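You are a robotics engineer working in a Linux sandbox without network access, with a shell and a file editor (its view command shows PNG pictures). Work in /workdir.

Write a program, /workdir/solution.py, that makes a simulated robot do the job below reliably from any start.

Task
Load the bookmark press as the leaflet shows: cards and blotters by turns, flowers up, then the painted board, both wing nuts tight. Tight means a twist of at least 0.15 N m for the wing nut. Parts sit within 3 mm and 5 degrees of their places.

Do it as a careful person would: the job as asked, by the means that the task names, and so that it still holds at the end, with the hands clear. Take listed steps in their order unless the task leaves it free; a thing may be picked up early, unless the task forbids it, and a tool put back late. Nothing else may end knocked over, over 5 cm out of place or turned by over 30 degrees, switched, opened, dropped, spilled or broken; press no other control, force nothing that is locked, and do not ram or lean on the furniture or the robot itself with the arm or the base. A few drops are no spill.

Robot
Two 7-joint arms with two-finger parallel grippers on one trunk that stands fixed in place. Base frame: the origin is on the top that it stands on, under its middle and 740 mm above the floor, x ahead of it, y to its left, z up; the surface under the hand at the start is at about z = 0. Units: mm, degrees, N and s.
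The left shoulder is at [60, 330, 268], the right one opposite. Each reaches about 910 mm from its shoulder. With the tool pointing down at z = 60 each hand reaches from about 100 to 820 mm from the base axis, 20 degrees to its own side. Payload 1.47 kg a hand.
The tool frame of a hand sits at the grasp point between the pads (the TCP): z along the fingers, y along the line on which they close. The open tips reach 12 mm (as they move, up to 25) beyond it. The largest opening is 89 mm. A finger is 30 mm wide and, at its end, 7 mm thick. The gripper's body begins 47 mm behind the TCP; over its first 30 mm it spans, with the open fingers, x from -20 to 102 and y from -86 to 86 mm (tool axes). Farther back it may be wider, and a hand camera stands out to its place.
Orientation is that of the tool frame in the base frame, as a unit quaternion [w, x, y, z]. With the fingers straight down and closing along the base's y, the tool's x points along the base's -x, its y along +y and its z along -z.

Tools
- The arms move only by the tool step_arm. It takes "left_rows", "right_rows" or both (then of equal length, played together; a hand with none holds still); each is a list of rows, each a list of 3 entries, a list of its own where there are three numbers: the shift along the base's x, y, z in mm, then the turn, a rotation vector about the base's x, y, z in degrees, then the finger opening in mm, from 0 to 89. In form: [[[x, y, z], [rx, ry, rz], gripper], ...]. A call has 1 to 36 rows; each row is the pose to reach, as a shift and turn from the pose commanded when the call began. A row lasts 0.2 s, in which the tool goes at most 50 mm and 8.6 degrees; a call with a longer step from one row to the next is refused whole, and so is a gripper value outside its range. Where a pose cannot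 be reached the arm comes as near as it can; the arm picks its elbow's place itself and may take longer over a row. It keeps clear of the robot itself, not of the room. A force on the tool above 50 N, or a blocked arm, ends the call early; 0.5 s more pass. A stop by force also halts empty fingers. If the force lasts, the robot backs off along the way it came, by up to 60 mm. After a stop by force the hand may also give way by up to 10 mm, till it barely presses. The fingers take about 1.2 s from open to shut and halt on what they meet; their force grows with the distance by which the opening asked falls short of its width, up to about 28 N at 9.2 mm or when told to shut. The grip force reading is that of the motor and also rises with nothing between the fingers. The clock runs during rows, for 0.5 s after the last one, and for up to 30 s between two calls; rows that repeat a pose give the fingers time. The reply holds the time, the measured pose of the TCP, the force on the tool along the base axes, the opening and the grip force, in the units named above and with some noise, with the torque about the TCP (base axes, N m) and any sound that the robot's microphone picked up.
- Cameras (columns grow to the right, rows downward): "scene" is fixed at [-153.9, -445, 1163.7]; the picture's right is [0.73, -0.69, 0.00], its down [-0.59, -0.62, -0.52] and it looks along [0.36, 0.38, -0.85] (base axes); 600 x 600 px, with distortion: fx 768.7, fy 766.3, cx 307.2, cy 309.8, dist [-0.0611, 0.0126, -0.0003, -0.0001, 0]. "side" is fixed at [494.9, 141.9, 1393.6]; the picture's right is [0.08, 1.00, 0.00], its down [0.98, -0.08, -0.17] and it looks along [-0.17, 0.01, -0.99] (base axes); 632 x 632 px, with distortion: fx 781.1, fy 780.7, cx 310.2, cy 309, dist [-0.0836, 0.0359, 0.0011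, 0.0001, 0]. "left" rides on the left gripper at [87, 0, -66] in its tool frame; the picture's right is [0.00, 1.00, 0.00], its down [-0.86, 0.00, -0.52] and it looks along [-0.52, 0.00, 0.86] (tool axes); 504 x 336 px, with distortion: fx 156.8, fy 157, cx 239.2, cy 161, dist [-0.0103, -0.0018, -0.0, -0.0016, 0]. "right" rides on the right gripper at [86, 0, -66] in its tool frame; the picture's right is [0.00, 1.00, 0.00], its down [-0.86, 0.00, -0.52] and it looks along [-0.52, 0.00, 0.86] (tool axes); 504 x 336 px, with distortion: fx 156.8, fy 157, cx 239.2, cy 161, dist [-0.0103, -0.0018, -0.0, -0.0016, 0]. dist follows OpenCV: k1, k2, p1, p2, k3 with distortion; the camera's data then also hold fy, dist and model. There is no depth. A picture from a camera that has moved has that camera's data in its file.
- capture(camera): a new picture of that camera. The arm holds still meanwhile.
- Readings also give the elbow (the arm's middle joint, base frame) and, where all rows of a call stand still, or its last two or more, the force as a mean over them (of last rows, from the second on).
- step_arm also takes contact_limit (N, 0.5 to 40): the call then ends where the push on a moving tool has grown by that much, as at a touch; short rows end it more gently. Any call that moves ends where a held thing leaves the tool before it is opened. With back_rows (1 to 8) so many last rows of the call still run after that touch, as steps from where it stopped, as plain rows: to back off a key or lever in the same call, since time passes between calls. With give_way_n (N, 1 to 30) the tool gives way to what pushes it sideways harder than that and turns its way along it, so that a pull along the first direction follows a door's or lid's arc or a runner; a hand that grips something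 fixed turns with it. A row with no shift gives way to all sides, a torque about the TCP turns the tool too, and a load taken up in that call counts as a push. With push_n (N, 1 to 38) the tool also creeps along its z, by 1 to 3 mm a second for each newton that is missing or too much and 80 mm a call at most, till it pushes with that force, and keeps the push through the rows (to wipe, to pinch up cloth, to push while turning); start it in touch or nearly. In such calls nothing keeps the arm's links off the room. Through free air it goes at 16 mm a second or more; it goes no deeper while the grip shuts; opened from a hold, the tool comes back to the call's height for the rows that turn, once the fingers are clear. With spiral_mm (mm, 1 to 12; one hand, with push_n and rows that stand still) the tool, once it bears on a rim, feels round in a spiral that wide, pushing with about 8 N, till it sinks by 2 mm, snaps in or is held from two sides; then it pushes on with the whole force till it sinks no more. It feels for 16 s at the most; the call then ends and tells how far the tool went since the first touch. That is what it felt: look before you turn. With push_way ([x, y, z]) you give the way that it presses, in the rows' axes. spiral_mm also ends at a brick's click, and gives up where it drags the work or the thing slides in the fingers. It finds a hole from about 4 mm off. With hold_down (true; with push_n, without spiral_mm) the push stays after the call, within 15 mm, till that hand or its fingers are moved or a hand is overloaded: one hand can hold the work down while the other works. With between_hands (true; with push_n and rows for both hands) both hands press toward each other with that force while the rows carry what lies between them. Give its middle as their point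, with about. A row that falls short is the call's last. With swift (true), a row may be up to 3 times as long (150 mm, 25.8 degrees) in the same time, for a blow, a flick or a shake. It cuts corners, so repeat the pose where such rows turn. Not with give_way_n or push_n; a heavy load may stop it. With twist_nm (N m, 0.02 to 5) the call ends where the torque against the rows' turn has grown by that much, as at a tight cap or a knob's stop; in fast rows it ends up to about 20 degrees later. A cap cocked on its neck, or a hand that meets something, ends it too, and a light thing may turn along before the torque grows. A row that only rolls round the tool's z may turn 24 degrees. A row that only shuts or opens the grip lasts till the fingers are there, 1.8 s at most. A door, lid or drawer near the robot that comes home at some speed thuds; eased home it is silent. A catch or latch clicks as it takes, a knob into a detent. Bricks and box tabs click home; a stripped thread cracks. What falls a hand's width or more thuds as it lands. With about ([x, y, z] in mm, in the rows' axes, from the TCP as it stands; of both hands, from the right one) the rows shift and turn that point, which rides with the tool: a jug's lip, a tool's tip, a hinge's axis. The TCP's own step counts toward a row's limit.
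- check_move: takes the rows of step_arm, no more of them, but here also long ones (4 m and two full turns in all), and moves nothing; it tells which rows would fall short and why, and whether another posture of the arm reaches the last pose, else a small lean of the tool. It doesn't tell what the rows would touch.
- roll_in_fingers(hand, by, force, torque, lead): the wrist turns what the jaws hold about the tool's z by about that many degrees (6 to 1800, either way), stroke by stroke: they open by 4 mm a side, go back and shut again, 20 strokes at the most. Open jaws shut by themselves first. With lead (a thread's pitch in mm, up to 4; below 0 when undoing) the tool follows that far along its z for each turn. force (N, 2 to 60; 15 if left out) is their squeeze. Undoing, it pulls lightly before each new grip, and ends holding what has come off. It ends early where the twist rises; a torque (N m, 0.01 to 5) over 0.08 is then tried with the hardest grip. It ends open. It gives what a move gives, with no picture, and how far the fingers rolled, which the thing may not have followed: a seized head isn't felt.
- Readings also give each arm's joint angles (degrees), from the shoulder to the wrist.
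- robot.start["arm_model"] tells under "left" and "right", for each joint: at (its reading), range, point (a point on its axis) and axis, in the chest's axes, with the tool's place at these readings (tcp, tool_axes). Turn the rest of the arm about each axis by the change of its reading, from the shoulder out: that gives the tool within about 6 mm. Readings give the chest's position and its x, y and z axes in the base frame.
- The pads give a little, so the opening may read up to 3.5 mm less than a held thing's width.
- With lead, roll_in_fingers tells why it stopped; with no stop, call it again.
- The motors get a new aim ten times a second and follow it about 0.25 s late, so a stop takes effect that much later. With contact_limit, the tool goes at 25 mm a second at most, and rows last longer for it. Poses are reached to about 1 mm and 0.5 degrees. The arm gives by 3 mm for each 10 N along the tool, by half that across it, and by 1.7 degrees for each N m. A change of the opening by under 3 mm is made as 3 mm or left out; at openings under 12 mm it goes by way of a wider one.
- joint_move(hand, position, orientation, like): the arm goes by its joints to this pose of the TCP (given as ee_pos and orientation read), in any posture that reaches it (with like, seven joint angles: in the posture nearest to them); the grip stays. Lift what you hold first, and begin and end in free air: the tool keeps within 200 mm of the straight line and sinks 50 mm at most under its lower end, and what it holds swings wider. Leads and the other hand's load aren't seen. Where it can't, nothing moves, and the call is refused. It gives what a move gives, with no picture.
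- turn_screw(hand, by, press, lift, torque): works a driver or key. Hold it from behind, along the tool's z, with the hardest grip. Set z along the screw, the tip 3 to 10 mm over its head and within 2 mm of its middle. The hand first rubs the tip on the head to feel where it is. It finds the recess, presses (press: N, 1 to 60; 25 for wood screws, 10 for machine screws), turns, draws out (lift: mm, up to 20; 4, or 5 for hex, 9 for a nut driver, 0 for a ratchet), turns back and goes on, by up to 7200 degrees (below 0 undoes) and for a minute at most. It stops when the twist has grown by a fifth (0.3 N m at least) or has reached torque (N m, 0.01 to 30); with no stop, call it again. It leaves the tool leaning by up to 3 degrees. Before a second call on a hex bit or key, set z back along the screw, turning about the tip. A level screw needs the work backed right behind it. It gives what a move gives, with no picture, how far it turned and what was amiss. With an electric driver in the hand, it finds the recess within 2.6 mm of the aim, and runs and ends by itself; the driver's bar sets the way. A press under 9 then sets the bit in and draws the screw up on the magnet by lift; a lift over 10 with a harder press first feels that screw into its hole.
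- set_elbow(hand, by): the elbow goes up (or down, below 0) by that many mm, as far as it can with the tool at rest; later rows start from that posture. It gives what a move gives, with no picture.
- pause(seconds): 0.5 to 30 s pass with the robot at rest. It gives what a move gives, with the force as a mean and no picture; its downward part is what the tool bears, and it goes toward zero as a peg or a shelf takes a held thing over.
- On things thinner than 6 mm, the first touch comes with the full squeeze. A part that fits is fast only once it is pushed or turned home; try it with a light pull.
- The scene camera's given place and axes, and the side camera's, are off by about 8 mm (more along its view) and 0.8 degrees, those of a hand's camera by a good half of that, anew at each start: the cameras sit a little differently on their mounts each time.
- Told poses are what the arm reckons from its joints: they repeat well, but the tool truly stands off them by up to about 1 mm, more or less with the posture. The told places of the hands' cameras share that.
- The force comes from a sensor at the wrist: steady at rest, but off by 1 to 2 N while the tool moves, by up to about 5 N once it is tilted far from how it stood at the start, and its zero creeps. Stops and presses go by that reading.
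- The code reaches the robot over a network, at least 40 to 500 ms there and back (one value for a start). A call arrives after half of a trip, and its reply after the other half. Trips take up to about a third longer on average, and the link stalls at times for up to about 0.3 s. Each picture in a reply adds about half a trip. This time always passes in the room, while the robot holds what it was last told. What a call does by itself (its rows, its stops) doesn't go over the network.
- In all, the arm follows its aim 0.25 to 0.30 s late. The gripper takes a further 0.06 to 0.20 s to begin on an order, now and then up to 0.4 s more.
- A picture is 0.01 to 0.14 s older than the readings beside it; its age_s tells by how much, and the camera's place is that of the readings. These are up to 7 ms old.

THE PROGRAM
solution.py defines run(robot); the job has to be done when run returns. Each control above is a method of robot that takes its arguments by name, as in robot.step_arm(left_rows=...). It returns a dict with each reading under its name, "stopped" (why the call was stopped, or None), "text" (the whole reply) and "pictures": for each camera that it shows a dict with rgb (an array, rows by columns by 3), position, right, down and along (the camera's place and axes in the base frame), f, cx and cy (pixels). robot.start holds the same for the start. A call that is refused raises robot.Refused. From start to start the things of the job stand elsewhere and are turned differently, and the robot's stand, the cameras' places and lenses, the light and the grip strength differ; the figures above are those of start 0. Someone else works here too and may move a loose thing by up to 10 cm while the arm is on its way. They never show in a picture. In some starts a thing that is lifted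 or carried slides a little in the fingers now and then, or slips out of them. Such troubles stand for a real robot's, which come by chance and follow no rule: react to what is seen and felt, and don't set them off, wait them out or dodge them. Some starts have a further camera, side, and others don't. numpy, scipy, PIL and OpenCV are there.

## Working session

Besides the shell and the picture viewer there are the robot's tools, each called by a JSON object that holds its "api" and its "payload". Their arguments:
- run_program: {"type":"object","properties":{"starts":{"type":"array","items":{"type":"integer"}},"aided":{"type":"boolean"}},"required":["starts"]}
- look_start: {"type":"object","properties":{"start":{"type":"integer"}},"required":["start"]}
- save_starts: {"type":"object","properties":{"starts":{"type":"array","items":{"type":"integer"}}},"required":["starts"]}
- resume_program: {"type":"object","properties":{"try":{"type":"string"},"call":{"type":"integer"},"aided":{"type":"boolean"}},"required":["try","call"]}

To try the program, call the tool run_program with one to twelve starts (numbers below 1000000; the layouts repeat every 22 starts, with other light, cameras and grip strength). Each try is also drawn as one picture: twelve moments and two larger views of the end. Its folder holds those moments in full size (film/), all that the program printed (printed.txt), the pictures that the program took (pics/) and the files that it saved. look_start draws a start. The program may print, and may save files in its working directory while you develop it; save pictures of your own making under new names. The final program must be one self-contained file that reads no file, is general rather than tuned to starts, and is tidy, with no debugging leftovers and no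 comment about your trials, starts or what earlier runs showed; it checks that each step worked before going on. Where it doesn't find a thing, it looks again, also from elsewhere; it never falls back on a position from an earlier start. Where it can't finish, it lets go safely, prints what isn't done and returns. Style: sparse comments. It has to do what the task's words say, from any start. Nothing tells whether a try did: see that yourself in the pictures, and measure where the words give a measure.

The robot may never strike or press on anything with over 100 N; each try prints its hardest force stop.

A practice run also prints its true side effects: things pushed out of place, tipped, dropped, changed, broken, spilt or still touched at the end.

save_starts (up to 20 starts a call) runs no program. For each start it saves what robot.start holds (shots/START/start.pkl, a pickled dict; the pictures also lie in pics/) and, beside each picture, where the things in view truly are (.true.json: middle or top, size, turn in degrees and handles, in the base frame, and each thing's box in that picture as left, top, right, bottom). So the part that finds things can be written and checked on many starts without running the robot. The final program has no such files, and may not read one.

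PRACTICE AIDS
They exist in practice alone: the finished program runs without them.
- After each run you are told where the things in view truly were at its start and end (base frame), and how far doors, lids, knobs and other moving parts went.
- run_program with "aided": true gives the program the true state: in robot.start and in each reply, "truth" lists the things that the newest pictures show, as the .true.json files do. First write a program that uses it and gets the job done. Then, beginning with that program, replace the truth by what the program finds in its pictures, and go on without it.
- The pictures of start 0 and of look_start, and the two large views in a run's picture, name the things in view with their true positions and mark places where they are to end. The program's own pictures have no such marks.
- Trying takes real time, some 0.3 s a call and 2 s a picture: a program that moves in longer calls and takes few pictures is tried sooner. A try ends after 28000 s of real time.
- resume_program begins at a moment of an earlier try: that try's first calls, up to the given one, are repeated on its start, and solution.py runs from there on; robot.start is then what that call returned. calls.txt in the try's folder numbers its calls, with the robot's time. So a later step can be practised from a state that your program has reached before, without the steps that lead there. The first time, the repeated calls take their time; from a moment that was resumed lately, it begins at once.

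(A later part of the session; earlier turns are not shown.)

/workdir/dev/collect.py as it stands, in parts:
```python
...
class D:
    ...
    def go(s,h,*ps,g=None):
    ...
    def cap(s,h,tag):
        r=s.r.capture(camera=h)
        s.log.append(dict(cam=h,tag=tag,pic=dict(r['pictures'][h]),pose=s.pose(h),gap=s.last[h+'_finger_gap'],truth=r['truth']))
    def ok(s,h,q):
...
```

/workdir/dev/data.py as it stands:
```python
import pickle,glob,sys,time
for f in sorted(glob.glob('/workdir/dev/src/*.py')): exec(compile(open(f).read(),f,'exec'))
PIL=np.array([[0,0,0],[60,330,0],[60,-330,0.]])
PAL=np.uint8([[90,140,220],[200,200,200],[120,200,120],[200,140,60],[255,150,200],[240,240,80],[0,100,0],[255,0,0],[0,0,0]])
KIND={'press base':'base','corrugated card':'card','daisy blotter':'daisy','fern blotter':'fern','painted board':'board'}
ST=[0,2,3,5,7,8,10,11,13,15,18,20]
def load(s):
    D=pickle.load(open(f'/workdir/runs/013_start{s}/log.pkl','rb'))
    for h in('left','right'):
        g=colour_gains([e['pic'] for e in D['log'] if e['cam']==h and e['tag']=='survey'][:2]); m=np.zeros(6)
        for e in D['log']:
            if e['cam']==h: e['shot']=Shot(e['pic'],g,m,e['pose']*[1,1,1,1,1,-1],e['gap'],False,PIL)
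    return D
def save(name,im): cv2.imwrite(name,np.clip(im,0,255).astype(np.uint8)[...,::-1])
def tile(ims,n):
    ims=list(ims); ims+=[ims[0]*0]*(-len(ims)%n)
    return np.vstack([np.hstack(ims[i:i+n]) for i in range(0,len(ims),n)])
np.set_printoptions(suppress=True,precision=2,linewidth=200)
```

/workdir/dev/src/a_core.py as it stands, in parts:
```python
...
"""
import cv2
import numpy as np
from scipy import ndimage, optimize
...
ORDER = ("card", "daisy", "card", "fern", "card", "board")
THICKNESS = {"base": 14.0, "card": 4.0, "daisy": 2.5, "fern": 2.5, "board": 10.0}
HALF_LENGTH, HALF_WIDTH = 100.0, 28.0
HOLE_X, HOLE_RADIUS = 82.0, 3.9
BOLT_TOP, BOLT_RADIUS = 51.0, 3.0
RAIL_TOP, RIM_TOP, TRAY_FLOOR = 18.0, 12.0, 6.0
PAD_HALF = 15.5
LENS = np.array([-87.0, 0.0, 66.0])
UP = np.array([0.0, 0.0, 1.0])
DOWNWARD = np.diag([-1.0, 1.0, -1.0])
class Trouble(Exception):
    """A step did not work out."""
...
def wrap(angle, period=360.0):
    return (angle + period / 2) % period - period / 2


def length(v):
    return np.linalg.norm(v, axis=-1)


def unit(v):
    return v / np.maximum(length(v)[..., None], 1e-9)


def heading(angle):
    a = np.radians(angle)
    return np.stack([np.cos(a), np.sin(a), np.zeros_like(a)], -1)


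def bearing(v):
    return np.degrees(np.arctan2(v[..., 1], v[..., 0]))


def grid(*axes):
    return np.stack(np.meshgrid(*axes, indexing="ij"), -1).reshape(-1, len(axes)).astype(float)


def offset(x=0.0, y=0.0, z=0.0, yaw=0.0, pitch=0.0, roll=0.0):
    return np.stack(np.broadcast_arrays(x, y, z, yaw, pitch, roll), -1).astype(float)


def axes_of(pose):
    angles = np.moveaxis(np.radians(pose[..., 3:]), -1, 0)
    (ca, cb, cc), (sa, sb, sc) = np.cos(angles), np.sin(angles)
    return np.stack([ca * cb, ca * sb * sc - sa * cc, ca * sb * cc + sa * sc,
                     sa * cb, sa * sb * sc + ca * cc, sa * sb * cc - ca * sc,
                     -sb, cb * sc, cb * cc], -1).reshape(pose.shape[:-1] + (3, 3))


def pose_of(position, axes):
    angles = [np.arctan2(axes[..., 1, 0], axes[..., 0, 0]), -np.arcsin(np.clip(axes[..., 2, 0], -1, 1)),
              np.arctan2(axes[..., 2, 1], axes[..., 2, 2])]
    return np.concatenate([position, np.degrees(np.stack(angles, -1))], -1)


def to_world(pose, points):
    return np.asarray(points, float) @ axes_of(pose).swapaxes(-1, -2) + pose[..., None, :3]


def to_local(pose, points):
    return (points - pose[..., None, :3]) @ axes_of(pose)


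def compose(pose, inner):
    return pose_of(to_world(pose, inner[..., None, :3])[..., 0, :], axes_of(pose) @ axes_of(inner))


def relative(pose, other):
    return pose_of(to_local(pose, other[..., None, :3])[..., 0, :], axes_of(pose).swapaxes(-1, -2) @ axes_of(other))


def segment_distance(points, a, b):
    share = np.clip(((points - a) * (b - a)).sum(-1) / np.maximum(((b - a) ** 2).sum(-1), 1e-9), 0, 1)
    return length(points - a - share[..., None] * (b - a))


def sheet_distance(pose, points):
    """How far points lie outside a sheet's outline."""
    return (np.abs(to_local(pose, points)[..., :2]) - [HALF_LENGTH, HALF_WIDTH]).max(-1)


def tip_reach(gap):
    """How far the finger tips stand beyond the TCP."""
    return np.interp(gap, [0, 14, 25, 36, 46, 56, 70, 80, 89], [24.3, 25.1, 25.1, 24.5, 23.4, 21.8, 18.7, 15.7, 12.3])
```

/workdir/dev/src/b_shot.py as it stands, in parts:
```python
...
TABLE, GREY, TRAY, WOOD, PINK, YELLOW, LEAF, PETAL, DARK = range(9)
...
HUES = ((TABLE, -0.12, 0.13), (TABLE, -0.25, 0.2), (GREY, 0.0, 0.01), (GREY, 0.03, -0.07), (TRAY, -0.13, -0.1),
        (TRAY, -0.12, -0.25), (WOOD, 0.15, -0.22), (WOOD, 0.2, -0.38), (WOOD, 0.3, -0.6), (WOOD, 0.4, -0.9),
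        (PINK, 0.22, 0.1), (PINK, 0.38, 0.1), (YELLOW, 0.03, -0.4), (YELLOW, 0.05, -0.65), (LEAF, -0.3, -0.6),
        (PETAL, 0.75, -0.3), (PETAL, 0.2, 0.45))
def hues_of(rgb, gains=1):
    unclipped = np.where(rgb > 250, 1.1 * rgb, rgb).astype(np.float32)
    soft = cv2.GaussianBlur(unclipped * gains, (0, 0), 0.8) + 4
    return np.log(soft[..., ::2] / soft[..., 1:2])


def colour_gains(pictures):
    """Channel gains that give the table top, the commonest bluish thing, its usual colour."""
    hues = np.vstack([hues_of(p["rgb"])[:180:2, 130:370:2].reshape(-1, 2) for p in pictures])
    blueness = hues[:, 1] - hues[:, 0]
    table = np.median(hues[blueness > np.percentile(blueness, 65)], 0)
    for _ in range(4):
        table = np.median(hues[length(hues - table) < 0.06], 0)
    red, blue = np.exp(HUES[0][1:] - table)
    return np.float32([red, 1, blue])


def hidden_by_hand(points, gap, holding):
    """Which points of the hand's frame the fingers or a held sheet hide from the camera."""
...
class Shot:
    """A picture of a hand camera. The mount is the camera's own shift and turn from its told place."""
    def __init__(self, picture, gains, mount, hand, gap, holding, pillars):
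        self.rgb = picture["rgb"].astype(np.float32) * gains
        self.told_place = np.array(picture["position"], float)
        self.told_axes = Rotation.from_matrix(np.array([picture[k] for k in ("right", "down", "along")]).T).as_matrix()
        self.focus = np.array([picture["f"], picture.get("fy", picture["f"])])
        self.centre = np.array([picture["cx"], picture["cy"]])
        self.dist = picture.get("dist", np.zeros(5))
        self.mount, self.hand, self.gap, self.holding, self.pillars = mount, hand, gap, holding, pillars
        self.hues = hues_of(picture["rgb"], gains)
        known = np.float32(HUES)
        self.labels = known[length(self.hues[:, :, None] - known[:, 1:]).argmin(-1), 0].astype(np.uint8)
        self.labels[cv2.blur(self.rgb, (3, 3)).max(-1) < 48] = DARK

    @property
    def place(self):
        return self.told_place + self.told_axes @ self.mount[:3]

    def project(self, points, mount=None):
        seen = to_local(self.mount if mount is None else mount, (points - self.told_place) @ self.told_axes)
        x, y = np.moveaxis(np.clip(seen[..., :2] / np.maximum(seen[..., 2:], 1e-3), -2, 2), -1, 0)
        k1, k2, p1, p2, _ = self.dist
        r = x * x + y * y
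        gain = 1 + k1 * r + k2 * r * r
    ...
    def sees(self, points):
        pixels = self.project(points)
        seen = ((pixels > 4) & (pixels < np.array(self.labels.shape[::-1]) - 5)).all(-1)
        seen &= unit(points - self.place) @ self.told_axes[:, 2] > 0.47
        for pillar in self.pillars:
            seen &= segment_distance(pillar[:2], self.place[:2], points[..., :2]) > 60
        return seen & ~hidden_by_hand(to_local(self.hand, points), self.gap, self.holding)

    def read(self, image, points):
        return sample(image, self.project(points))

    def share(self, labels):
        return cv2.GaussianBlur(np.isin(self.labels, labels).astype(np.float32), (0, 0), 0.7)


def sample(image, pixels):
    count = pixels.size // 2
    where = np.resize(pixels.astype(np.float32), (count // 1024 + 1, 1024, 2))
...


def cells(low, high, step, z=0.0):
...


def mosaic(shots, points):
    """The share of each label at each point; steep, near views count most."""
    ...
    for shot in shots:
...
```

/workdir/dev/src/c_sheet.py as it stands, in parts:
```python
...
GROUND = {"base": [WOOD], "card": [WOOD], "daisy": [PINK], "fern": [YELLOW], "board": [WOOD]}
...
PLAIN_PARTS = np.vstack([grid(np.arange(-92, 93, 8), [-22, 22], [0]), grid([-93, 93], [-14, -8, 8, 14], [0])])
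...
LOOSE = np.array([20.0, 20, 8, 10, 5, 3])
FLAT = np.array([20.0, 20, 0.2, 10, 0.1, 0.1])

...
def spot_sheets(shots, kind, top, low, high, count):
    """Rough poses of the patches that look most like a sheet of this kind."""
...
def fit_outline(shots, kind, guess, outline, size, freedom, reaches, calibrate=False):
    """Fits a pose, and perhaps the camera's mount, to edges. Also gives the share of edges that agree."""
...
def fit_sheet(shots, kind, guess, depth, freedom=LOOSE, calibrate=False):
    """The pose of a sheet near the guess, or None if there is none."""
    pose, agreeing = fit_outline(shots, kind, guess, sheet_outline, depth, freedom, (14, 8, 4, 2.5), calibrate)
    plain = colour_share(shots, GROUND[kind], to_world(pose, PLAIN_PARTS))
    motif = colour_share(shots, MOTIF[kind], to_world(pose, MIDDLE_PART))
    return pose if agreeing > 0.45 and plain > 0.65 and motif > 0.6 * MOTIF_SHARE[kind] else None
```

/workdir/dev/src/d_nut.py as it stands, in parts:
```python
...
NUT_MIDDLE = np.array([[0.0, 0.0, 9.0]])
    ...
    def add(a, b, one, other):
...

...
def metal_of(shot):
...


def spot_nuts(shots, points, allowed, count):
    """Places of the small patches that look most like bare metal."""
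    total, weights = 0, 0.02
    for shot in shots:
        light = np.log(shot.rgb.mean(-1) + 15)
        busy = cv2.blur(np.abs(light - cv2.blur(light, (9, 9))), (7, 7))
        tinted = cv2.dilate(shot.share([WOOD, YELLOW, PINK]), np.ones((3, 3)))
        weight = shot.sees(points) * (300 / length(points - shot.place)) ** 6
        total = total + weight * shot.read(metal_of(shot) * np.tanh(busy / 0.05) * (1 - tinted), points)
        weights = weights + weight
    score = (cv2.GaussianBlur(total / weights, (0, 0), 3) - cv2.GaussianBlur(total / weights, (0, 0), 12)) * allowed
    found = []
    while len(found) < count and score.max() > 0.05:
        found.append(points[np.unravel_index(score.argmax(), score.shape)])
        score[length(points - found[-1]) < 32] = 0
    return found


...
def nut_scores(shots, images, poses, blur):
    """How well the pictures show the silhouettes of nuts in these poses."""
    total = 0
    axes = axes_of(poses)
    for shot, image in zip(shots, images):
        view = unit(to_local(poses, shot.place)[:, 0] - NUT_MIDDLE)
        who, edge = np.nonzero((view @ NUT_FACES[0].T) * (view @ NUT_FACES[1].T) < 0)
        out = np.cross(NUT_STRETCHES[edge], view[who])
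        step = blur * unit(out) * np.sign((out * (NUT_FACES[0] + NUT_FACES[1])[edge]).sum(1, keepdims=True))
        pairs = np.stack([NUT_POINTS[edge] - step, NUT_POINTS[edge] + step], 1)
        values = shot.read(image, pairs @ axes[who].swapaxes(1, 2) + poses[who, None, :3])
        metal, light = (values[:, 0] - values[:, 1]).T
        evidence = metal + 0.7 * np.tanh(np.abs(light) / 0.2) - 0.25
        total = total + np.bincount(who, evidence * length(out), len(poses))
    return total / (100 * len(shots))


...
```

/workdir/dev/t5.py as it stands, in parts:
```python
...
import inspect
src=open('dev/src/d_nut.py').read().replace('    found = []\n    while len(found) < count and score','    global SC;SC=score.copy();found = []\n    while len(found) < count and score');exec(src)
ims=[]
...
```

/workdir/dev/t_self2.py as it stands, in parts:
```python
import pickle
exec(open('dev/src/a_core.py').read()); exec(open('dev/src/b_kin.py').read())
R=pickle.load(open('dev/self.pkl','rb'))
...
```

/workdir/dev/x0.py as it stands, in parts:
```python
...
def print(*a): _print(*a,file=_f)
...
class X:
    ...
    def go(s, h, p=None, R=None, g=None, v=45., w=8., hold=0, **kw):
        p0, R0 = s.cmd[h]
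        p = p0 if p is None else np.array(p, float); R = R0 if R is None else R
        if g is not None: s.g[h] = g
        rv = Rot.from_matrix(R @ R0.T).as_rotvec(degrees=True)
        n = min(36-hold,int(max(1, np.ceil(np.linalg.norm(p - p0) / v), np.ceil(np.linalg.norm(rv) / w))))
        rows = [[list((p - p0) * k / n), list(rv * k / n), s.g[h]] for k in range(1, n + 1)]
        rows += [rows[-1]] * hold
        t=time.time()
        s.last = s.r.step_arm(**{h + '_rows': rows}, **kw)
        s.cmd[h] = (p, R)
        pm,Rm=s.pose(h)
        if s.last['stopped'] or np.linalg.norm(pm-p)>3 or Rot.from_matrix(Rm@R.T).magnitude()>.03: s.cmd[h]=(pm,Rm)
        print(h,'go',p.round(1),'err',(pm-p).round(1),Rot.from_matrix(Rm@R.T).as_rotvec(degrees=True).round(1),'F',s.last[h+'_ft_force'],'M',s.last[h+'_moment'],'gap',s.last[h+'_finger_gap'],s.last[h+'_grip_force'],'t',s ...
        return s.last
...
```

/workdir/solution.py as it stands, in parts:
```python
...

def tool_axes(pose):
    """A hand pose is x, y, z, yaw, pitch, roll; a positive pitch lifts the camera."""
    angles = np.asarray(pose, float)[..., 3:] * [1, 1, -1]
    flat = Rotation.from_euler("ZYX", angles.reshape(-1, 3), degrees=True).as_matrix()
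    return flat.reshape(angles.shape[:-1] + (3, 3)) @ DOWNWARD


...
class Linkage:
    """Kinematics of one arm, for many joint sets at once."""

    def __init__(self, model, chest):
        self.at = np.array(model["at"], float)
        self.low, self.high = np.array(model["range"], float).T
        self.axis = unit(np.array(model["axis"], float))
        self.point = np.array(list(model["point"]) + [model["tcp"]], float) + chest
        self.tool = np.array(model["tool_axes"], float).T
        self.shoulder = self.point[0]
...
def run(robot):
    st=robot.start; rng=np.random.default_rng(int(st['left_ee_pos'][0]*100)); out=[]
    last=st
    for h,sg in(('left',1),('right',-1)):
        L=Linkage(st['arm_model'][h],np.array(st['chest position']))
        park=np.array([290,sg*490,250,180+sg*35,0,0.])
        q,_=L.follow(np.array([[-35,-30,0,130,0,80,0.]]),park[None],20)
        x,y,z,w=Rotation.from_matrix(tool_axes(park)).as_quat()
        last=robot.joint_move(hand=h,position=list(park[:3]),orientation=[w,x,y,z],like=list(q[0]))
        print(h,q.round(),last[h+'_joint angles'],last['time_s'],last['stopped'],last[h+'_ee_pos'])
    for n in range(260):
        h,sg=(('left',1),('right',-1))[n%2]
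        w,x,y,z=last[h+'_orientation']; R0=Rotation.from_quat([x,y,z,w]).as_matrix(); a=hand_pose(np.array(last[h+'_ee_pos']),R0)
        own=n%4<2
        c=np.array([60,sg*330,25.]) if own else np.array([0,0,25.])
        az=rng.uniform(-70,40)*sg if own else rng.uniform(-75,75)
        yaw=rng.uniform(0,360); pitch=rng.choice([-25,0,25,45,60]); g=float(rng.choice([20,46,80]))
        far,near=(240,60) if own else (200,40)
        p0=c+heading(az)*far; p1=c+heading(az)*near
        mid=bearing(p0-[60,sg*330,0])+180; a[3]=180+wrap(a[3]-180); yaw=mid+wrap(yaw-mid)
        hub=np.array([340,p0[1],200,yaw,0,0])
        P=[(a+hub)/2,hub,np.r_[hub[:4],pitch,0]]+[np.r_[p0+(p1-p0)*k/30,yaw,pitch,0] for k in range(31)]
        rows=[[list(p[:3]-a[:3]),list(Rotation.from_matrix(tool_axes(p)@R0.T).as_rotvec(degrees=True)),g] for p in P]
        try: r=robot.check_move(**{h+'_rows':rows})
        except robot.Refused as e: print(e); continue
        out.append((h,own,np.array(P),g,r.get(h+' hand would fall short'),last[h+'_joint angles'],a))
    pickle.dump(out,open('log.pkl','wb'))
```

View /workdir/dev/m0.png

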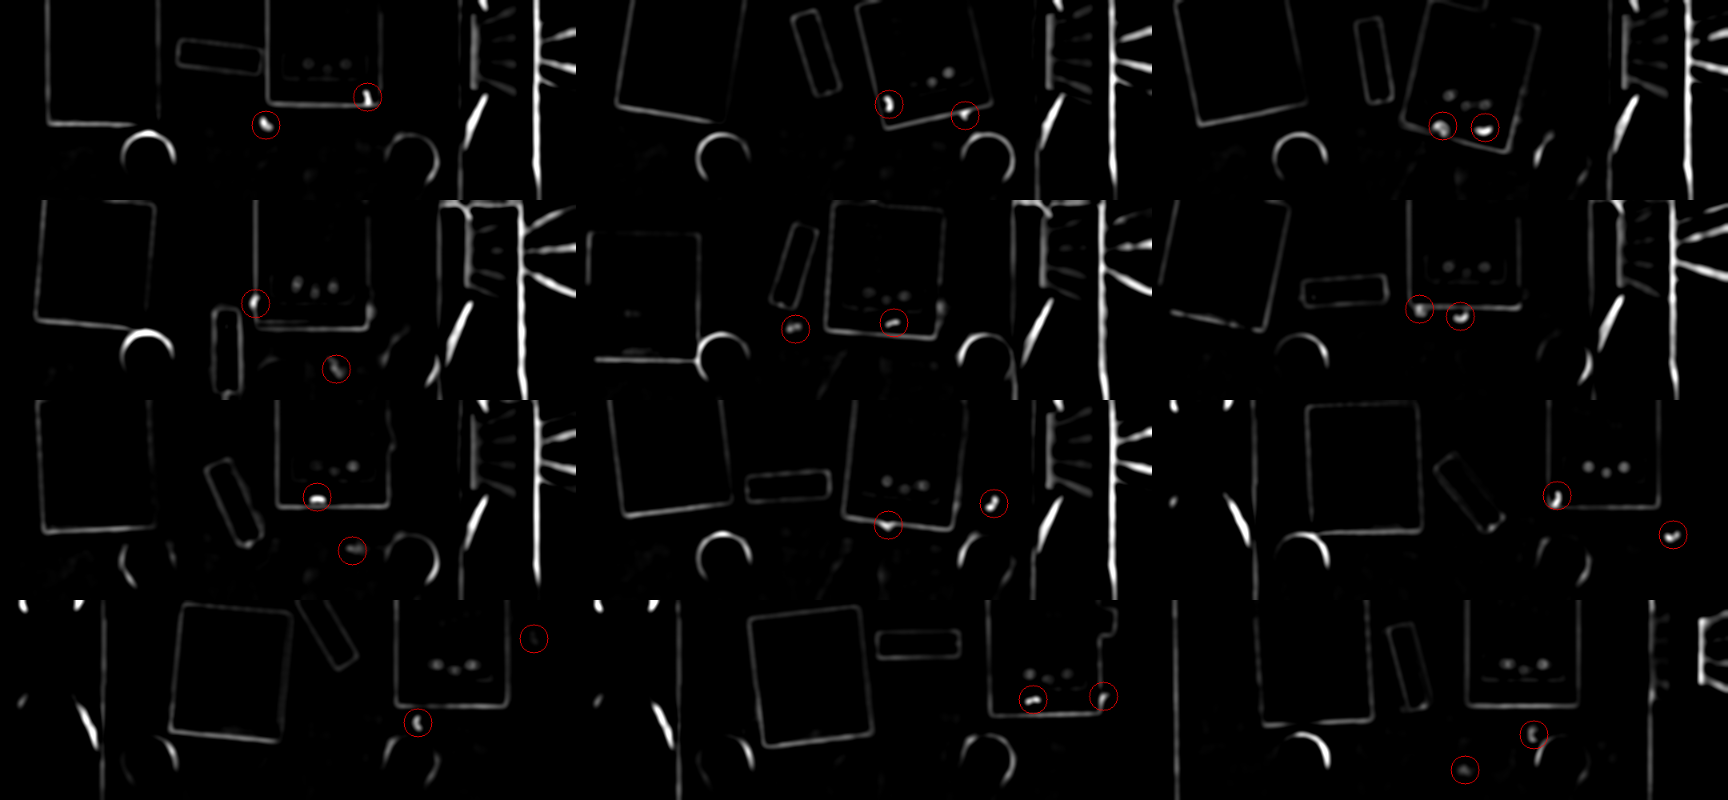

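```bash
cd /workdir && python - <<'E'
p='dev/src/a_core.py'; s=open(p).read()
s=s.replace('import cv2\n','from functools import cached_property\n\nimport cv2\n')
open(p,'w').write(s)
p='dev/src/b_shot.py'; s=open(p).read()
s=s.replace('def colour_gains(pictures):','def colour_gains(shots):').replace('''hues_of(p["rgb"])[:180:2, 130:370:2].reshape(-1, 2) for p in pictures''','''hues_of(shot.raw)[:180:2, 130:370:2].reshape(-1, 2) for shot in shots''')
s=s.replace('''        self.rgb = picture["rgb"].astype(np.float32) * gains
''','''        self.raw, self.gains = np.asarray(picture["rgb"]), gains
''')
a=s.index('        self.hues = hues_of'); b=s.index('    @property\n    def place')
s=s[:a]+'''
    @cached_property
    def rgb(self):
        return self.raw.astype(np.float32) * self.gains

    @cached_property
    def hues(self):
        return hues_of(self.raw, self.gains)

    @cached_property
    def labels(self):
        known = np.float32(HUES)
        labels = known[length(self.hues[:, :, None] - known[:, 1:]).argmin(-1), 0].astype(np.uint8)
        labels[cv2.blur(self.rgb, (3, 3)).max(-1) < 40] = DARK
        return labels

'''+s[b:]
open(p,'w').write(s)
p='dev/src/c_sheet.py'; s=open(p).read()
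s=s.replace('FLAT = np.array([20.0, 20, 0.2, 10, 0.1, 0.1])','''FLAT = np.array([20.0, 20, 0.5, 10, 0.1, 0.1])
PLAY = np.array([1.0, 1, 0.01, 0.7, 0.01, 0.01])''')
s+='''

def bolts_show(shots, kind, pose):
    """Whether bright metal stands in the sheet's holes."""
    shanks = to_world(pose, grid([-HOLE_X, HOLE_X], [0], [5, 7, 9]))
    metal = []
    for shot in shots:
        seen = shot.sees(shanks)
        light = shot.rgb.mean(-1)
        bright = shot.read(light, shanks) > 0.45 * np.median(shot.read(light, to_world(pose, PLAIN_PARTS)))
        metal.extend((bright & (shot.read(shot.share(GROUND[kind]), shanks) < 0.6))[seen])
    dbg('bolts', np.mean(metal))
    return len(metal) > 0 and np.mean(metal) > 0.4
'''
s=s.replace('''    return pose if agreeing''','''    dbg('fit', kind, len(shots), pose, round(agreeing, 2), round(plain, 2), round(motif, 2))
    return pose if agreeing''')
open(p,'w').write(s)
p='dev/src/d_nut.py'; s=open(p).read()
s=s.replace('shot.read(metal_of(shot) * np.tanh','shot.read((0.3 + metal_of(shot)) * np.tanh')
a=s.index('    score = (cv2.Gauss'); b=s.index('    found = []\n    while len(found) < count and score')
s=s[:a]+'''    metal = cv2.GaussianBlur(total / weights, (0, 0), 3)
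    along_lines = np.max([np.roll(metal, way, (0, 1)) + np.roll(metal, -way, (0, 1))
                          for way in np.rint(14 * heading(np.arange(0, 180, 15))[:, :2]).astype(int)], 0) / 2
    score = (metal - along_lines) * allowed
'''+s[b:]
s=s.replace('''        score[length(points - found[-1]) < 32] = 0''','''        dbg('spot', found[-1], round(score.max(), 2))
        score[length(points - found[-1]) < 32] = 0''')
s+='''

class Relief:
    """The heights of table, tray floor, rims and rails round a nut."""

    def __init__(self, shots, near):
        self.low = near[:2] - 70
        seen = {z: mosaic(shots, cells(self.low, near[:2] + 70, 1, z)) for z in (0, RIM_TOP, RAIL_TOP)}
        table, tray = (cv2.GaussianBlur(seen[0][..., labels].sum(-1), (0, 0), 5) for labels in ([TABLE], [TRAY, LEAF]))
        heights = np.select([(seen[RAIL_TOP][..., WOOD] > 0.75) & (ndimage.maximum_filter(table, 25) < 0.3),
                             seen[RIM_TOP][..., WOOD] > 0.75, tray > table], [RAIL_TOP, RIM_TOP, TRAY_FLOOR])
        self.heights = ndimage.maximum_filter(heights, 3)

    def at(self, points):
        k = np.clip(np.rint(points[..., :2] - self.low).astype(int), 0, len(self.heights) - 2)
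        return self.heights[k[..., 0], k[..., 1]]


def nut_grasps(nut, height_at):
    """Hand poses that get the nut between the pads, the openings for them, and how doubtful each is."""
    yaw, pitch, roll, along = grid(np.arange(0, 360, 15), (-25, -12, 0, 15, 30, 45, 65), (-20, -10, 0, 10, 20),
                                   np.arange(-10, 11, 2)).T
    points = to_world(nut, NUT_POINTS)
    hands = offset(*to_world(nut, NUT_MIDDLE)[0], nut[3] + yaw, pitch, roll)
    hands[:, :3] += (along * np.where(pitch, 1, 2))[:, None] * heading(hands[:, 3])
    across = to_local(hands, points)[..., 1]
    gaps = np.ptp(across, axis=1) + 9
    reach = tip_reach(gaps - 9)
    hands = compose(hands, offset(-PAD_HALF * np.sign(pitch), (across.max(1) + across.min(1)) / 2, reach))
    x, side, out = grid(np.linspace(-PAD_HALF, PAD_HALF, 8), [-1, 1], [-4, 0, 4, 8]).T
    tips = to_world(hands, offset(x, side * (gaps[:, None] / 2 + out), -reach[:, None])[..., :3])
    hands[:, 2] += (height_at(tips) - tips[..., 2]).max(1) + 0.7
    across = to_local(hands, points)[..., 1]
    hands[:, :3] += (across.max(1) + across.min(1))[:, None] / 2 * heading(hands[:, 3] + 90)

    local = to_local(hands, points)
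    depth = np.minimum(PAD_HALF - np.abs(local[..., 0]), local[..., 2] + reach[:, None])
    doubt, contacts = np.abs(roll) / 30, []
    for side in (-1, 1):
        levels = [np.where(depth > least, side * local[..., 1], -99) for least in (-1, 0.5, 1.5, 3)]
        first, sure = levels[0].max(1), levels[1].max(1)
        doubt += sum(np.minimum(first - level.max(1), 3) for level in levels[1:]) / 3 + 9 * (levels[2].max(1) < -90)
        touching = (levels[1] > sure[:, None] - 0.8)[..., None]
        contacts.append((touching * local).sum(1) / touching.sum(1))
    span = contacts[1] - contacts[0]
    doubt += 3 * length(span[:, ::2]) / np.maximum(span[:, 1], 1) + np.maximum(0, 9 - span[:, 1]) / 2
    return hands, gaps, doubt
'''
open(p,'w').write(s)
E
cat > dev/src/e_room.py <<'E'


# ---------------------------------------------------------------- the room

LEAFLET_HALF_WIDTH, LEAFLET_DEPTH, LEAFLET_HEIGHT = 210.0, 190.0, 270.0
WALL_GAP = 250.0
MAP_LOW, MAP_HIGH = (-60, -780), (720, 780)


class Room:
    """The table, and what the arms have to keep clear of. Until it is seen, the worst is assumed."""

    def __init__(self, start):
        shoulders = [np.add(start["arm_model"][side]["point"][0], start["chest position"]) for side in ("left", "right")]
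        self.pillars = np.vstack([np.zeros(3)] + shoulders) * [1, 1, 0]
        self.wall = min(-640.0, start["right_ee_pos"][1] - 140)
        self.sides = (-390.0, 390.0)
        self.leaflet_foot, self.leaflet_middle, self.leaflet_half = 460.0, 0.0, 1000.0
        self.press = None
        self.points = cells(MAP_LOW, MAP_HIGH, 4)
        self.bare = np.zeros(self.points.shape[:2], bool)

    def learn(self, shots):
        seen = mosaic(shots, self.points)
        xs, ys = self.points[:, 0, 0], self.points[0, :, 1]
        top = seen[(xs > 0) & (xs < 400)][..., [TABLE, TRAY]].sum(-1).mean(0)
        parts = ndimage.label(ndimage.grey_closing(top, 9) > 0.15)[0]
        self.sides = tuple(ys[parts == parts[np.abs(ys).argmin()]][[0, -1]])
        self.wall = min(self.wall, max(self.sides[0], -640) - WALL_GAP)

        paper = ndimage.uniform_filter(seen[..., GREY], (10, int(LEAFLET_HALF_WIDTH / 2)))
        step = (np.roll(paper, -5, 0) - np.roll(paper, 5, 0)) * ((xs > 400) & (xs < 630))[:, None]
        if step.max() > 0.4:
            self.leaflet_foot, self.leaflet_middle, _ = self.points[np.unravel_index(step.argmax(), step.shape)]
            self.leaflet_half = LEAFLET_HALF_WIDTH + 10
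        self.bare = (seen[..., TABLE] > 0.6) & self.on_table(self.points)
        dbg('room', self.sides, self.wall, self.leaflet_foot, self.leaflet_middle, step.max())

    def on_table(self, points):
        x, y = points[..., 0], points[..., 1]
        beside_leaflet = np.abs(y - self.leaflet_middle) > self.leaflet_half
        return ((y > self.sides[0] + 10) & (y < self.sides[1] - 10) & (x > -40)
                & (x < self.leaflet_foot - 15 + beside_leaflet * (LEAFLET_DEPTH - 15))
                & (length(points[..., None, :2] - self.pillars[:, :2]).min(-1) > 72))

    def free_radius(self, points, taken):
        """How far the bare table reaches round each point."""
        free = self.bare.copy()
        for pose, is_sheet in taken:
            free &= sheet_distance(pose, self.points) > 0 if is_sheet else length(self.points[..., :2] - pose[:2]) > 24
        radius = 4 * ndimage.distance_transform_edt(free).astype(np.float32)
        return sample(radius, ((points[..., :2] - MAP_LOW) / 4)[..., ::-1])

    def clearance(self, points):
        x, y, z = np.moveaxis(points, -1, 0)
        leaflet = np.maximum.reduce([0.85 * (self.leaflet_foot - 10 - x) + 0.52 * z, z - LEAFLET_HEIGHT,
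                                     np.abs(y - self.leaflet_middle) - self.leaflet_half])
        post, *columns = self.pillars
        return np.minimum.reduce([leaflet, self.leaflet_foot + LEAFLET_DEPTH - 20 - x, y - self.wall,
                                  segment_distance(points, post, post + 120 * UP) - 42,
                                  segment_distance(points, post + [-30, 0, 140], post + [-200, 0, 750]) - 35]
                                 + [segment_distance(points, foot, foot + 268 * UP) - 60 for foot in columns])
E
cat > dev/src/f_arm.py <<'E'


# ---------------------------------------------------------------- the arms

# x, y, z and radius in the hand's frame
HAND_BALLS = np.array([[0, 0, -6, 20], [0, 55, 0, 20], [0, -55, 0, 20], [0, 58, 65, 24], [0, -58, 65, 24],
                       [0, 0, 90, 42], [-92, 0, 75, 25], [0, 0, 170, 45], [0, 0, 247, 50]], float)
SHEET_BALLS = np.array([[80, 0, -15, 34], [-80, 0, -15, 34]], float)
CRUISE = 125.0
WIDE_OPEN = 89.0


class Linkage:
    """Kinematics of one arm, for many joint sets at once."""

    def __init__(self, model, chest):
        self.at = np.array(model["at"], float)
        self.low, self.high = np.array(model["range"], float).T
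        self.axis = unit(np.array(model["axis"], float))
        self.point = np.array(list(model["point"]) + [model["tcp"]], float) + chest
        self.hand = np.array(model["tool_axes"], float).T @ DOWNWARD
        self.shoulder = self.point[0]
        self.cross = np.array([np.cross(np.eye(3), a) for a in self.axis])

    def forward(self, joints):
        """Places of the joints and the TCP, axes of the joints, axes of the hand."""
        angle = np.radians(joints - self.at)[:, :, None, None]
        own = np.eye(3) + np.sin(angle) * self.cross + (1 - np.cos(angle)) * (self.cross @ self.cross)
        frame = np.eye(3)
        places, axes = [np.tile(self.shoulder, (len(joints), 1))], []
        for k in range(7):
            frame = frame @ own[:, k]
            axes.append(frame @ self.axis[k])
            places.append(places[-1] + frame @ (self.point[k + 1] - self.point[k]))
        return np.stack(places, 1), np.stack(axes, 1), frame @ self.hand

    def follow(self, joints, poses, rounds):
        """Moves the joints by the least amount to the poses."""
        goal = axes_of(poses)
        for _ in range(rounds):
            places, axes, hand = self.forward(joints)
            error = np.hstack([(poses[:, :3] - places[:, 7]) / 300, np.cross(hand, goal, axis=1).sum(2) / 2])
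            jacobian = np.concatenate([np.cross(axes, places[:, 7:] - places[:, :7]) / 300, axes], 2)
            normal = jacobian.swapaxes(1, 2) @ jacobian + 1e-3 * np.eye(6)
            step = np.degrees(jacobian @ np.linalg.solve(normal, error[:, :, None]))[:, :, 0]
            joints = joints + step / np.maximum(1, np.abs(step).max(1, keepdims=True) / 25)
        return joints

    def natural(self, poses):
        """Joints for the poses with the elbow up."""
        azimuth = bearing(poses[:, :3] + 200 * axes_of(poses)[:, :, 2] - self.shoulder)
        joints = np.tile([0.0, -15, 0, 130, 0, 65, 0], (len(poses), 1))
        joints[:, 0] = azimuth * np.sign(self.axis[0, 2])
        joints[:, 6] = wrap(poses[:, 3] - azimuth - 180) * -np.sign(self.axis[0, 2])
        joints = self.follow(joints, poses, 8)
        joints[:, 6] = wrap(joints[:, 6])
        return joints


def between(poses, step, turn=7.5):
    """The poses along straight lines through the given ones, without the first."""
    parts = []
    for a, b in zip(poses, poses[1:]):
        count = np.ceil(max(length(b[:3] - a[:3]) / step, length(b[3:] - a[3:]) / turn))
        parts.extend(np.linspace(a, b, int(count) + 1)[1:])
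    return np.array(parts or poses[-1:])


def rows_for(start, poses, gap):
    turns = Rotation.from_matrix(axes_of(poses) @ axes_of(start).T).as_rotvec(degrees=True)
    return [[shift, turn, float(gap)] for shift, turn in zip((poses - start)[:, :3].tolist(), turns.tolist())]


class Arm:
    def __init__(self, robot, side, room):
        self.robot, self.side, self.room = robot, side, room
        self.sign = 1 if side == "left" else -1
        self.links = Linkage(robot.start["arm_model"][side], robot.start["chest position"])
        self.rest = offset(290, self.sign * 490, 235, self.sign * -120)
        self.rest_joints = self.links.natural(self.rest[None])[0]
        places = self.links.forward(self.rest_joints[None])[0][0]
        self.resting_balls = np.c_[places[[0, 3, 4, 6, 7]], [95, 95, 85, 115, 90]]
        self.other = None
        self.mount, self.gains, self.calibrated = np.zeros(6), np.ones(3, np.float32), False
        self.asked_gap, self.load = WIDE_OPEN, None
        self.note(robot.start)

    def note(self, reply):
        w, x, y, z = reply[self.side + "_orientation"]
        self.pose = pose_of(np.array(reply[self.side + "_ee_pos"], float),
                            Rotation.from_quat([x, y, z, w]).as_matrix() @ DOWNWARD)
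        self.joints = np.array(reply[self.side + "_joint angles"], float)
        self.gap = reply[self.side + "_finger_gap"]
        self.push, self.twist = reply[self.side + "_ft_force"][2], reply[self.side + "_moment"][2]

    def play(self, rows, **options):
        reply = self.robot.step_arm(**{self.side + "_rows": rows}, **options)
        self.note(reply)
        dbg(' ', self.side[0], reply['time_s'], self.pose, self.gap, reply[self.side + '_ft_force'], self.twist, options or '', (reply['stopped'] or '')[:100], [k for k in reply if 'reach' in k or 'sound' in k or 'heard' in k] or '')
        return reply["stopped"]

    def unwrapped(self, pose):
        return np.r_[pose[:3], self.pose[3] + wrap(pose[3] - self.pose[3]), pose[4:]]

    def run(self, poses, **options):
        """Plays the poses, one a row; tells why it was stopped, if it was."""
        start = self.pose
        for part in np.array_split(poses, np.ceil(len(poses) / 23)):
            stopped = self.play(rows_for(start, part, self.asked_gap), **options)
            if stopped:
                return stopped
            start = part[-1]
        return None

    def follow(self, poses):
        stopped = self.run(poses)
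        miss = relative(poses[-1], self.pose)
        if stopped or length(miss[:3]) > 8 or length(miss[3:]) > 4:
            raise Trouble(f"the {self.side} hand did not arrive ({stopped or 'out of reach'})")

    def move(self, pose, step=45):
        self.follow(between([self.pose, self.unwrapped(pose)], step))

    def rise(self, by, step=45):
        self.move(self.pose + offset(z=by), step)

    def line_up(self, pose):
        """Comes down on the pose in short steps, each of which corrects the one before."""
        for above in (6, 3, 1.5, 0.7, 0):
            self.move(pose + offset(z=above), 20)
            miss = relative(pose, self.pose)
            if above <= 3 and length(miss[:2]) < 0.3 and abs(miss[3]) < 0.2:
                break

    def sink(self, z, step=2.0, limit=3):
        """Goes straight down to the height; tells whether it touched something on the way."""
        goal = np.r_[self.pose[:2], z, self.pose[3:]]
        return bool(self.run(between([self.pose, goal], step), contact_limit=limit))

    def grip(self, gap):
        self.asked_gap = gap
        self.run(self.pose[None])

    def shoot(self):
        picture = self.robot.capture(camera=self.side)["pictures"][self.side]
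        dbg('shot', keep(picture, self))
        return Shot(picture, self.gains, self.mount, self.pose, self.gap, self.load in THICKNESS, self.room.pillars)

    def margin(self, joints, poses, with_sheet):
        """How far the arm stays from obstacles and the ends of its joints, in about mm."""
        places, _, hand = self.links.forward(joints)
        balls = np.vstack([HAND_BALLS, SHEET_BALLS]) if with_sheet else HAND_BALLS
        elbow, wrist = places[:, 3:4], places[:, 4:5]
        centres = np.concatenate([to_world(poses, balls[:, :3]), wrist, (wrist + elbow) / 2, elbow], 1)
        radii = np.r_[balls[:, 3], 55, 55, 75]
        others = self.other.resting_balls
        clear = np.minimum(self.room.clearance(centres), (length(centres[:, :, None] - others[:, :3]) - others[:, 3]).min(2))
        if self.room.press is not None:
            at_work = sheet_distance(self.room.press, poses[:, None, :3]) < 0
            off_press = np.maximum(sheet_distance(self.room.press, centres), centres[..., 2] - BOLT_TOP - 12)
            clear = np.minimum(clear, off_press + 1000 * at_work)
        slack = np.minimum(joints - self.links.low, self.links.high - joints) - [5, 3, 5, 1, 5, 5, 8]
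        missed = (length(places[:, 7] - poses[:, :3]) > 3) | (np.abs(hand - axes_of(poses)).max((1, 2)) > 0.03)
        return np.minimum.reduce([(clear - radii).min(1), (slack * [1, 1, 1, 3, 1, 1, 1]).min(1),
                                  joints[:, 3] - 30]) - 1000 * missed

    def strain(self, poses, with_sheet=False):
        """A cost for each pose that grows near obstacles, and is infinite where the arm can't go."""
        flat = poses.reshape(-1, 6)
        margin = self.margin(self.links.natural(flat), flat, with_sheet)
        return np.where(margin > 0, np.exp(-np.abs(margin) / 12), np.inf).reshape(poses.shape[:-1])

    def route(self, goal, above):
        """Poses that lead to just above the goal, from where it can be reached; or None."""
        paths = []
        near = self.unwrapped(goal)
        for end in (near, near - offset(yaw=360 * np.sign(near[3] - self.pose[3]))):
            first, last = (p + offset(z=max(0, CRUISE - p[2])) for p in (self.pose, end + offset(z=above)))
            out, back = (offset(330, p[1], p[2] + 30, p[3]) for p in (first, last))
            for vias in ([], [out], [back], [out, back]):
                paths.append(between([self.pose, first, *vias, last, end + offset(z=above)], 45))
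        paths.sort(key=len)
        whole = [np.vstack([path, path[-1] - offset(z=above)]) for path in paths]
        joints = np.tile(self.joints, (len(paths), 1))
        with_sheet = self.load in THICKNESS
        least = min(0, self.margin(self.joints[None], self.pose[None], with_sheet)[0] % -1000) if False else 0
        worst = np.zeros(len(paths))
        for k in range(len(whole[-1])):
            poses = np.array([path[min(k, len(path) - 1)] for path in whole])
            joints = self.links.follow(joints, poses, 3)
            worst = np.minimum(worst, self.margin(joints, poses, with_sheet))
        for k in np.argsort(np.ceil(-worst / 4), kind="stable"):
            rows = rows_for(self.pose, whole[k][::-1][::len(whole[k]) // 36 + 1][::-1], self.asked_gap)
            if worst[k] > -10 and f"{self.side} hand would fall short" not in self.robot.check_move(**{self.side + "_rows": rows}):
                return paths[k]
        dbg('no route', self.side, goal, worst)
        return None

    def approach(self, goals, costs=0, above=0):
        """Goes to, or to just above, the cheapest of the goals that it can reach; tells which."""
        self.other.park()
        way = length(goals[:, :3] - self.pose[:3]) / 1500 + np.abs(wrap(goals[:, 3] - self.pose[3])) / 600
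        costs = costs + way + self.strain(goals, self.load in THICKNESS)
        for _ in range(2):
            left = costs.copy()
            for _ in range(min(8, np.isfinite(costs).sum())):
                k = left.argmin()
                path = self.route(goals[k], above)
                if path is not None:
                    self.follow(path)
                    return k
                left += 2 * (length(relative(goals[k], goals)) < 25)
                left[k] = np.inf
            self.park()
        raise Trouble(f"the {self.side} hand finds no way there")

    def park(self):
        if length(relative(self.rest, self.pose)) > 10:
            path = self.route(self.rest, 0)
            if path is None:
                self.rise(max(0, self.rest[2] - self.pose[2]))
            else:
                self.follow(path)
        if np.abs(self.joints - self.rest_joints).max() > 15:
            x, y, z, w = Rotation.from_matrix(axes_of(self.rest) @ DOWNWARD).as_quat().tolist()
            dbg('reset', self.side, self.joints)
            self.note(self.robot.joint_move(hand=self.side, position=self.rest[:3].tolist(), orientation=[w, x, y, z],
                                            like=self.rest_joints.tolist()))

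    def views(self, points, count, heights, pitches=(0,), yaw=None, turning=0.0):
        """Pictures of the points from different sides, near the yaw if one is given."""
        middle = points.mean(0)
        span = np.arange(-125, 126, 25) if np.ptp(points, axis=0).max() > 100 else np.arange(-90, 91, 18)
        x, y, z, turn, pitch = grid(span, span, heights, np.arange(0, 360, 20), pitches).T
        hands = offset(middle[0] + x, middle[1] + y, z, turn + (yaw or 0), pitch)
        hands[:, :2] -= (axes_of(hands) @ LENS)[:, :2]
        eyes = to_world(hands, LENS[None])
        local = to_local(hands, points)
        ahead, aside, up = np.moveaxis(local - LENS, -1, 0)
        unseen = ((ahead < 0.17 * up) | (np.abs(aside) > 0.6 * ahead - up)
                  | hidden_by_hand(local, self.gap, self.load in THICKNESS))
        for pillar in self.room.pillars:
            unseen |= segment_distance(pillar[:2], eyes[..., :2], points[:, :2]) < 62
        sight = unit(eyes[:, 0] - middle)
        costs = 8 * unseen.mean(1) + length(eyes - points).mean(1) / 150 + 3 * (1 - sight[:, 2])
        if yaw is not None:
            costs += np.abs(wrap(turn)) / 50
        if self.room.press is not None:
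            costs[(z < 105) & (sheet_distance(self.room.press, hands[:, :3]) < 60)] = np.inf
        order = np.argsort(costs)[:2500]
        order = order[np.isfinite(self.strain(hands[order], self.load in THICKNESS))][:900]
        hands, sight, costs = hands[order], sight[order], costs[order]
        shots = []
        for _ in range(count):
            k = self.approach(hands, costs)
            shots.append(self.shoot())
            costs += 1.5 * np.exp(-(length(sight - sight[k]) / 0.45) ** 2)
            costs += turning * np.exp(-(wrap(hands[:, 3] - hands[k, 3]) / 60) ** 2)
        return shots
E
sed -i '/least = min(0, self.margin/d' dev/src/f_arm.py
cat > dev/src/g_job.py <<'E'


# ---------------------------------------------------------------- the job

SHEET_OPEN, SHEET_GRIP, SHEET_HOLD = 74.0, 51.0, 2 * HALF_WIDTH
TIP_DEPTH = {"base": 12.0, "card": 9.0, "daisy": 8.0, "fern": 8.0, "board": 9.0}
SURVEY = ((310, 480, 235), (310, 250, 235), (310, 20, 235), (190, 30, 170))
WING_GRIP_HEIGHT, NUT_OPEN = 34.0, 46.0
STEEPEST_PITCH, LOWEST_PITCH = 65.0, -29.0
TIGHT = 0.25


class Job:
    def __init__(self, robot):
        self.room = Room(robot.start)
        self.arms = left, right = [Arm(robot, side, self.room) for side in ("left", "right")]
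        left.other, right.other = right, left
        self.stack = ["base"]
        self.sheets, self.nuts = {}, []
        self.surveys, self.stale = 0, True
        self.blotter_turn = None
        self.threaded = set()
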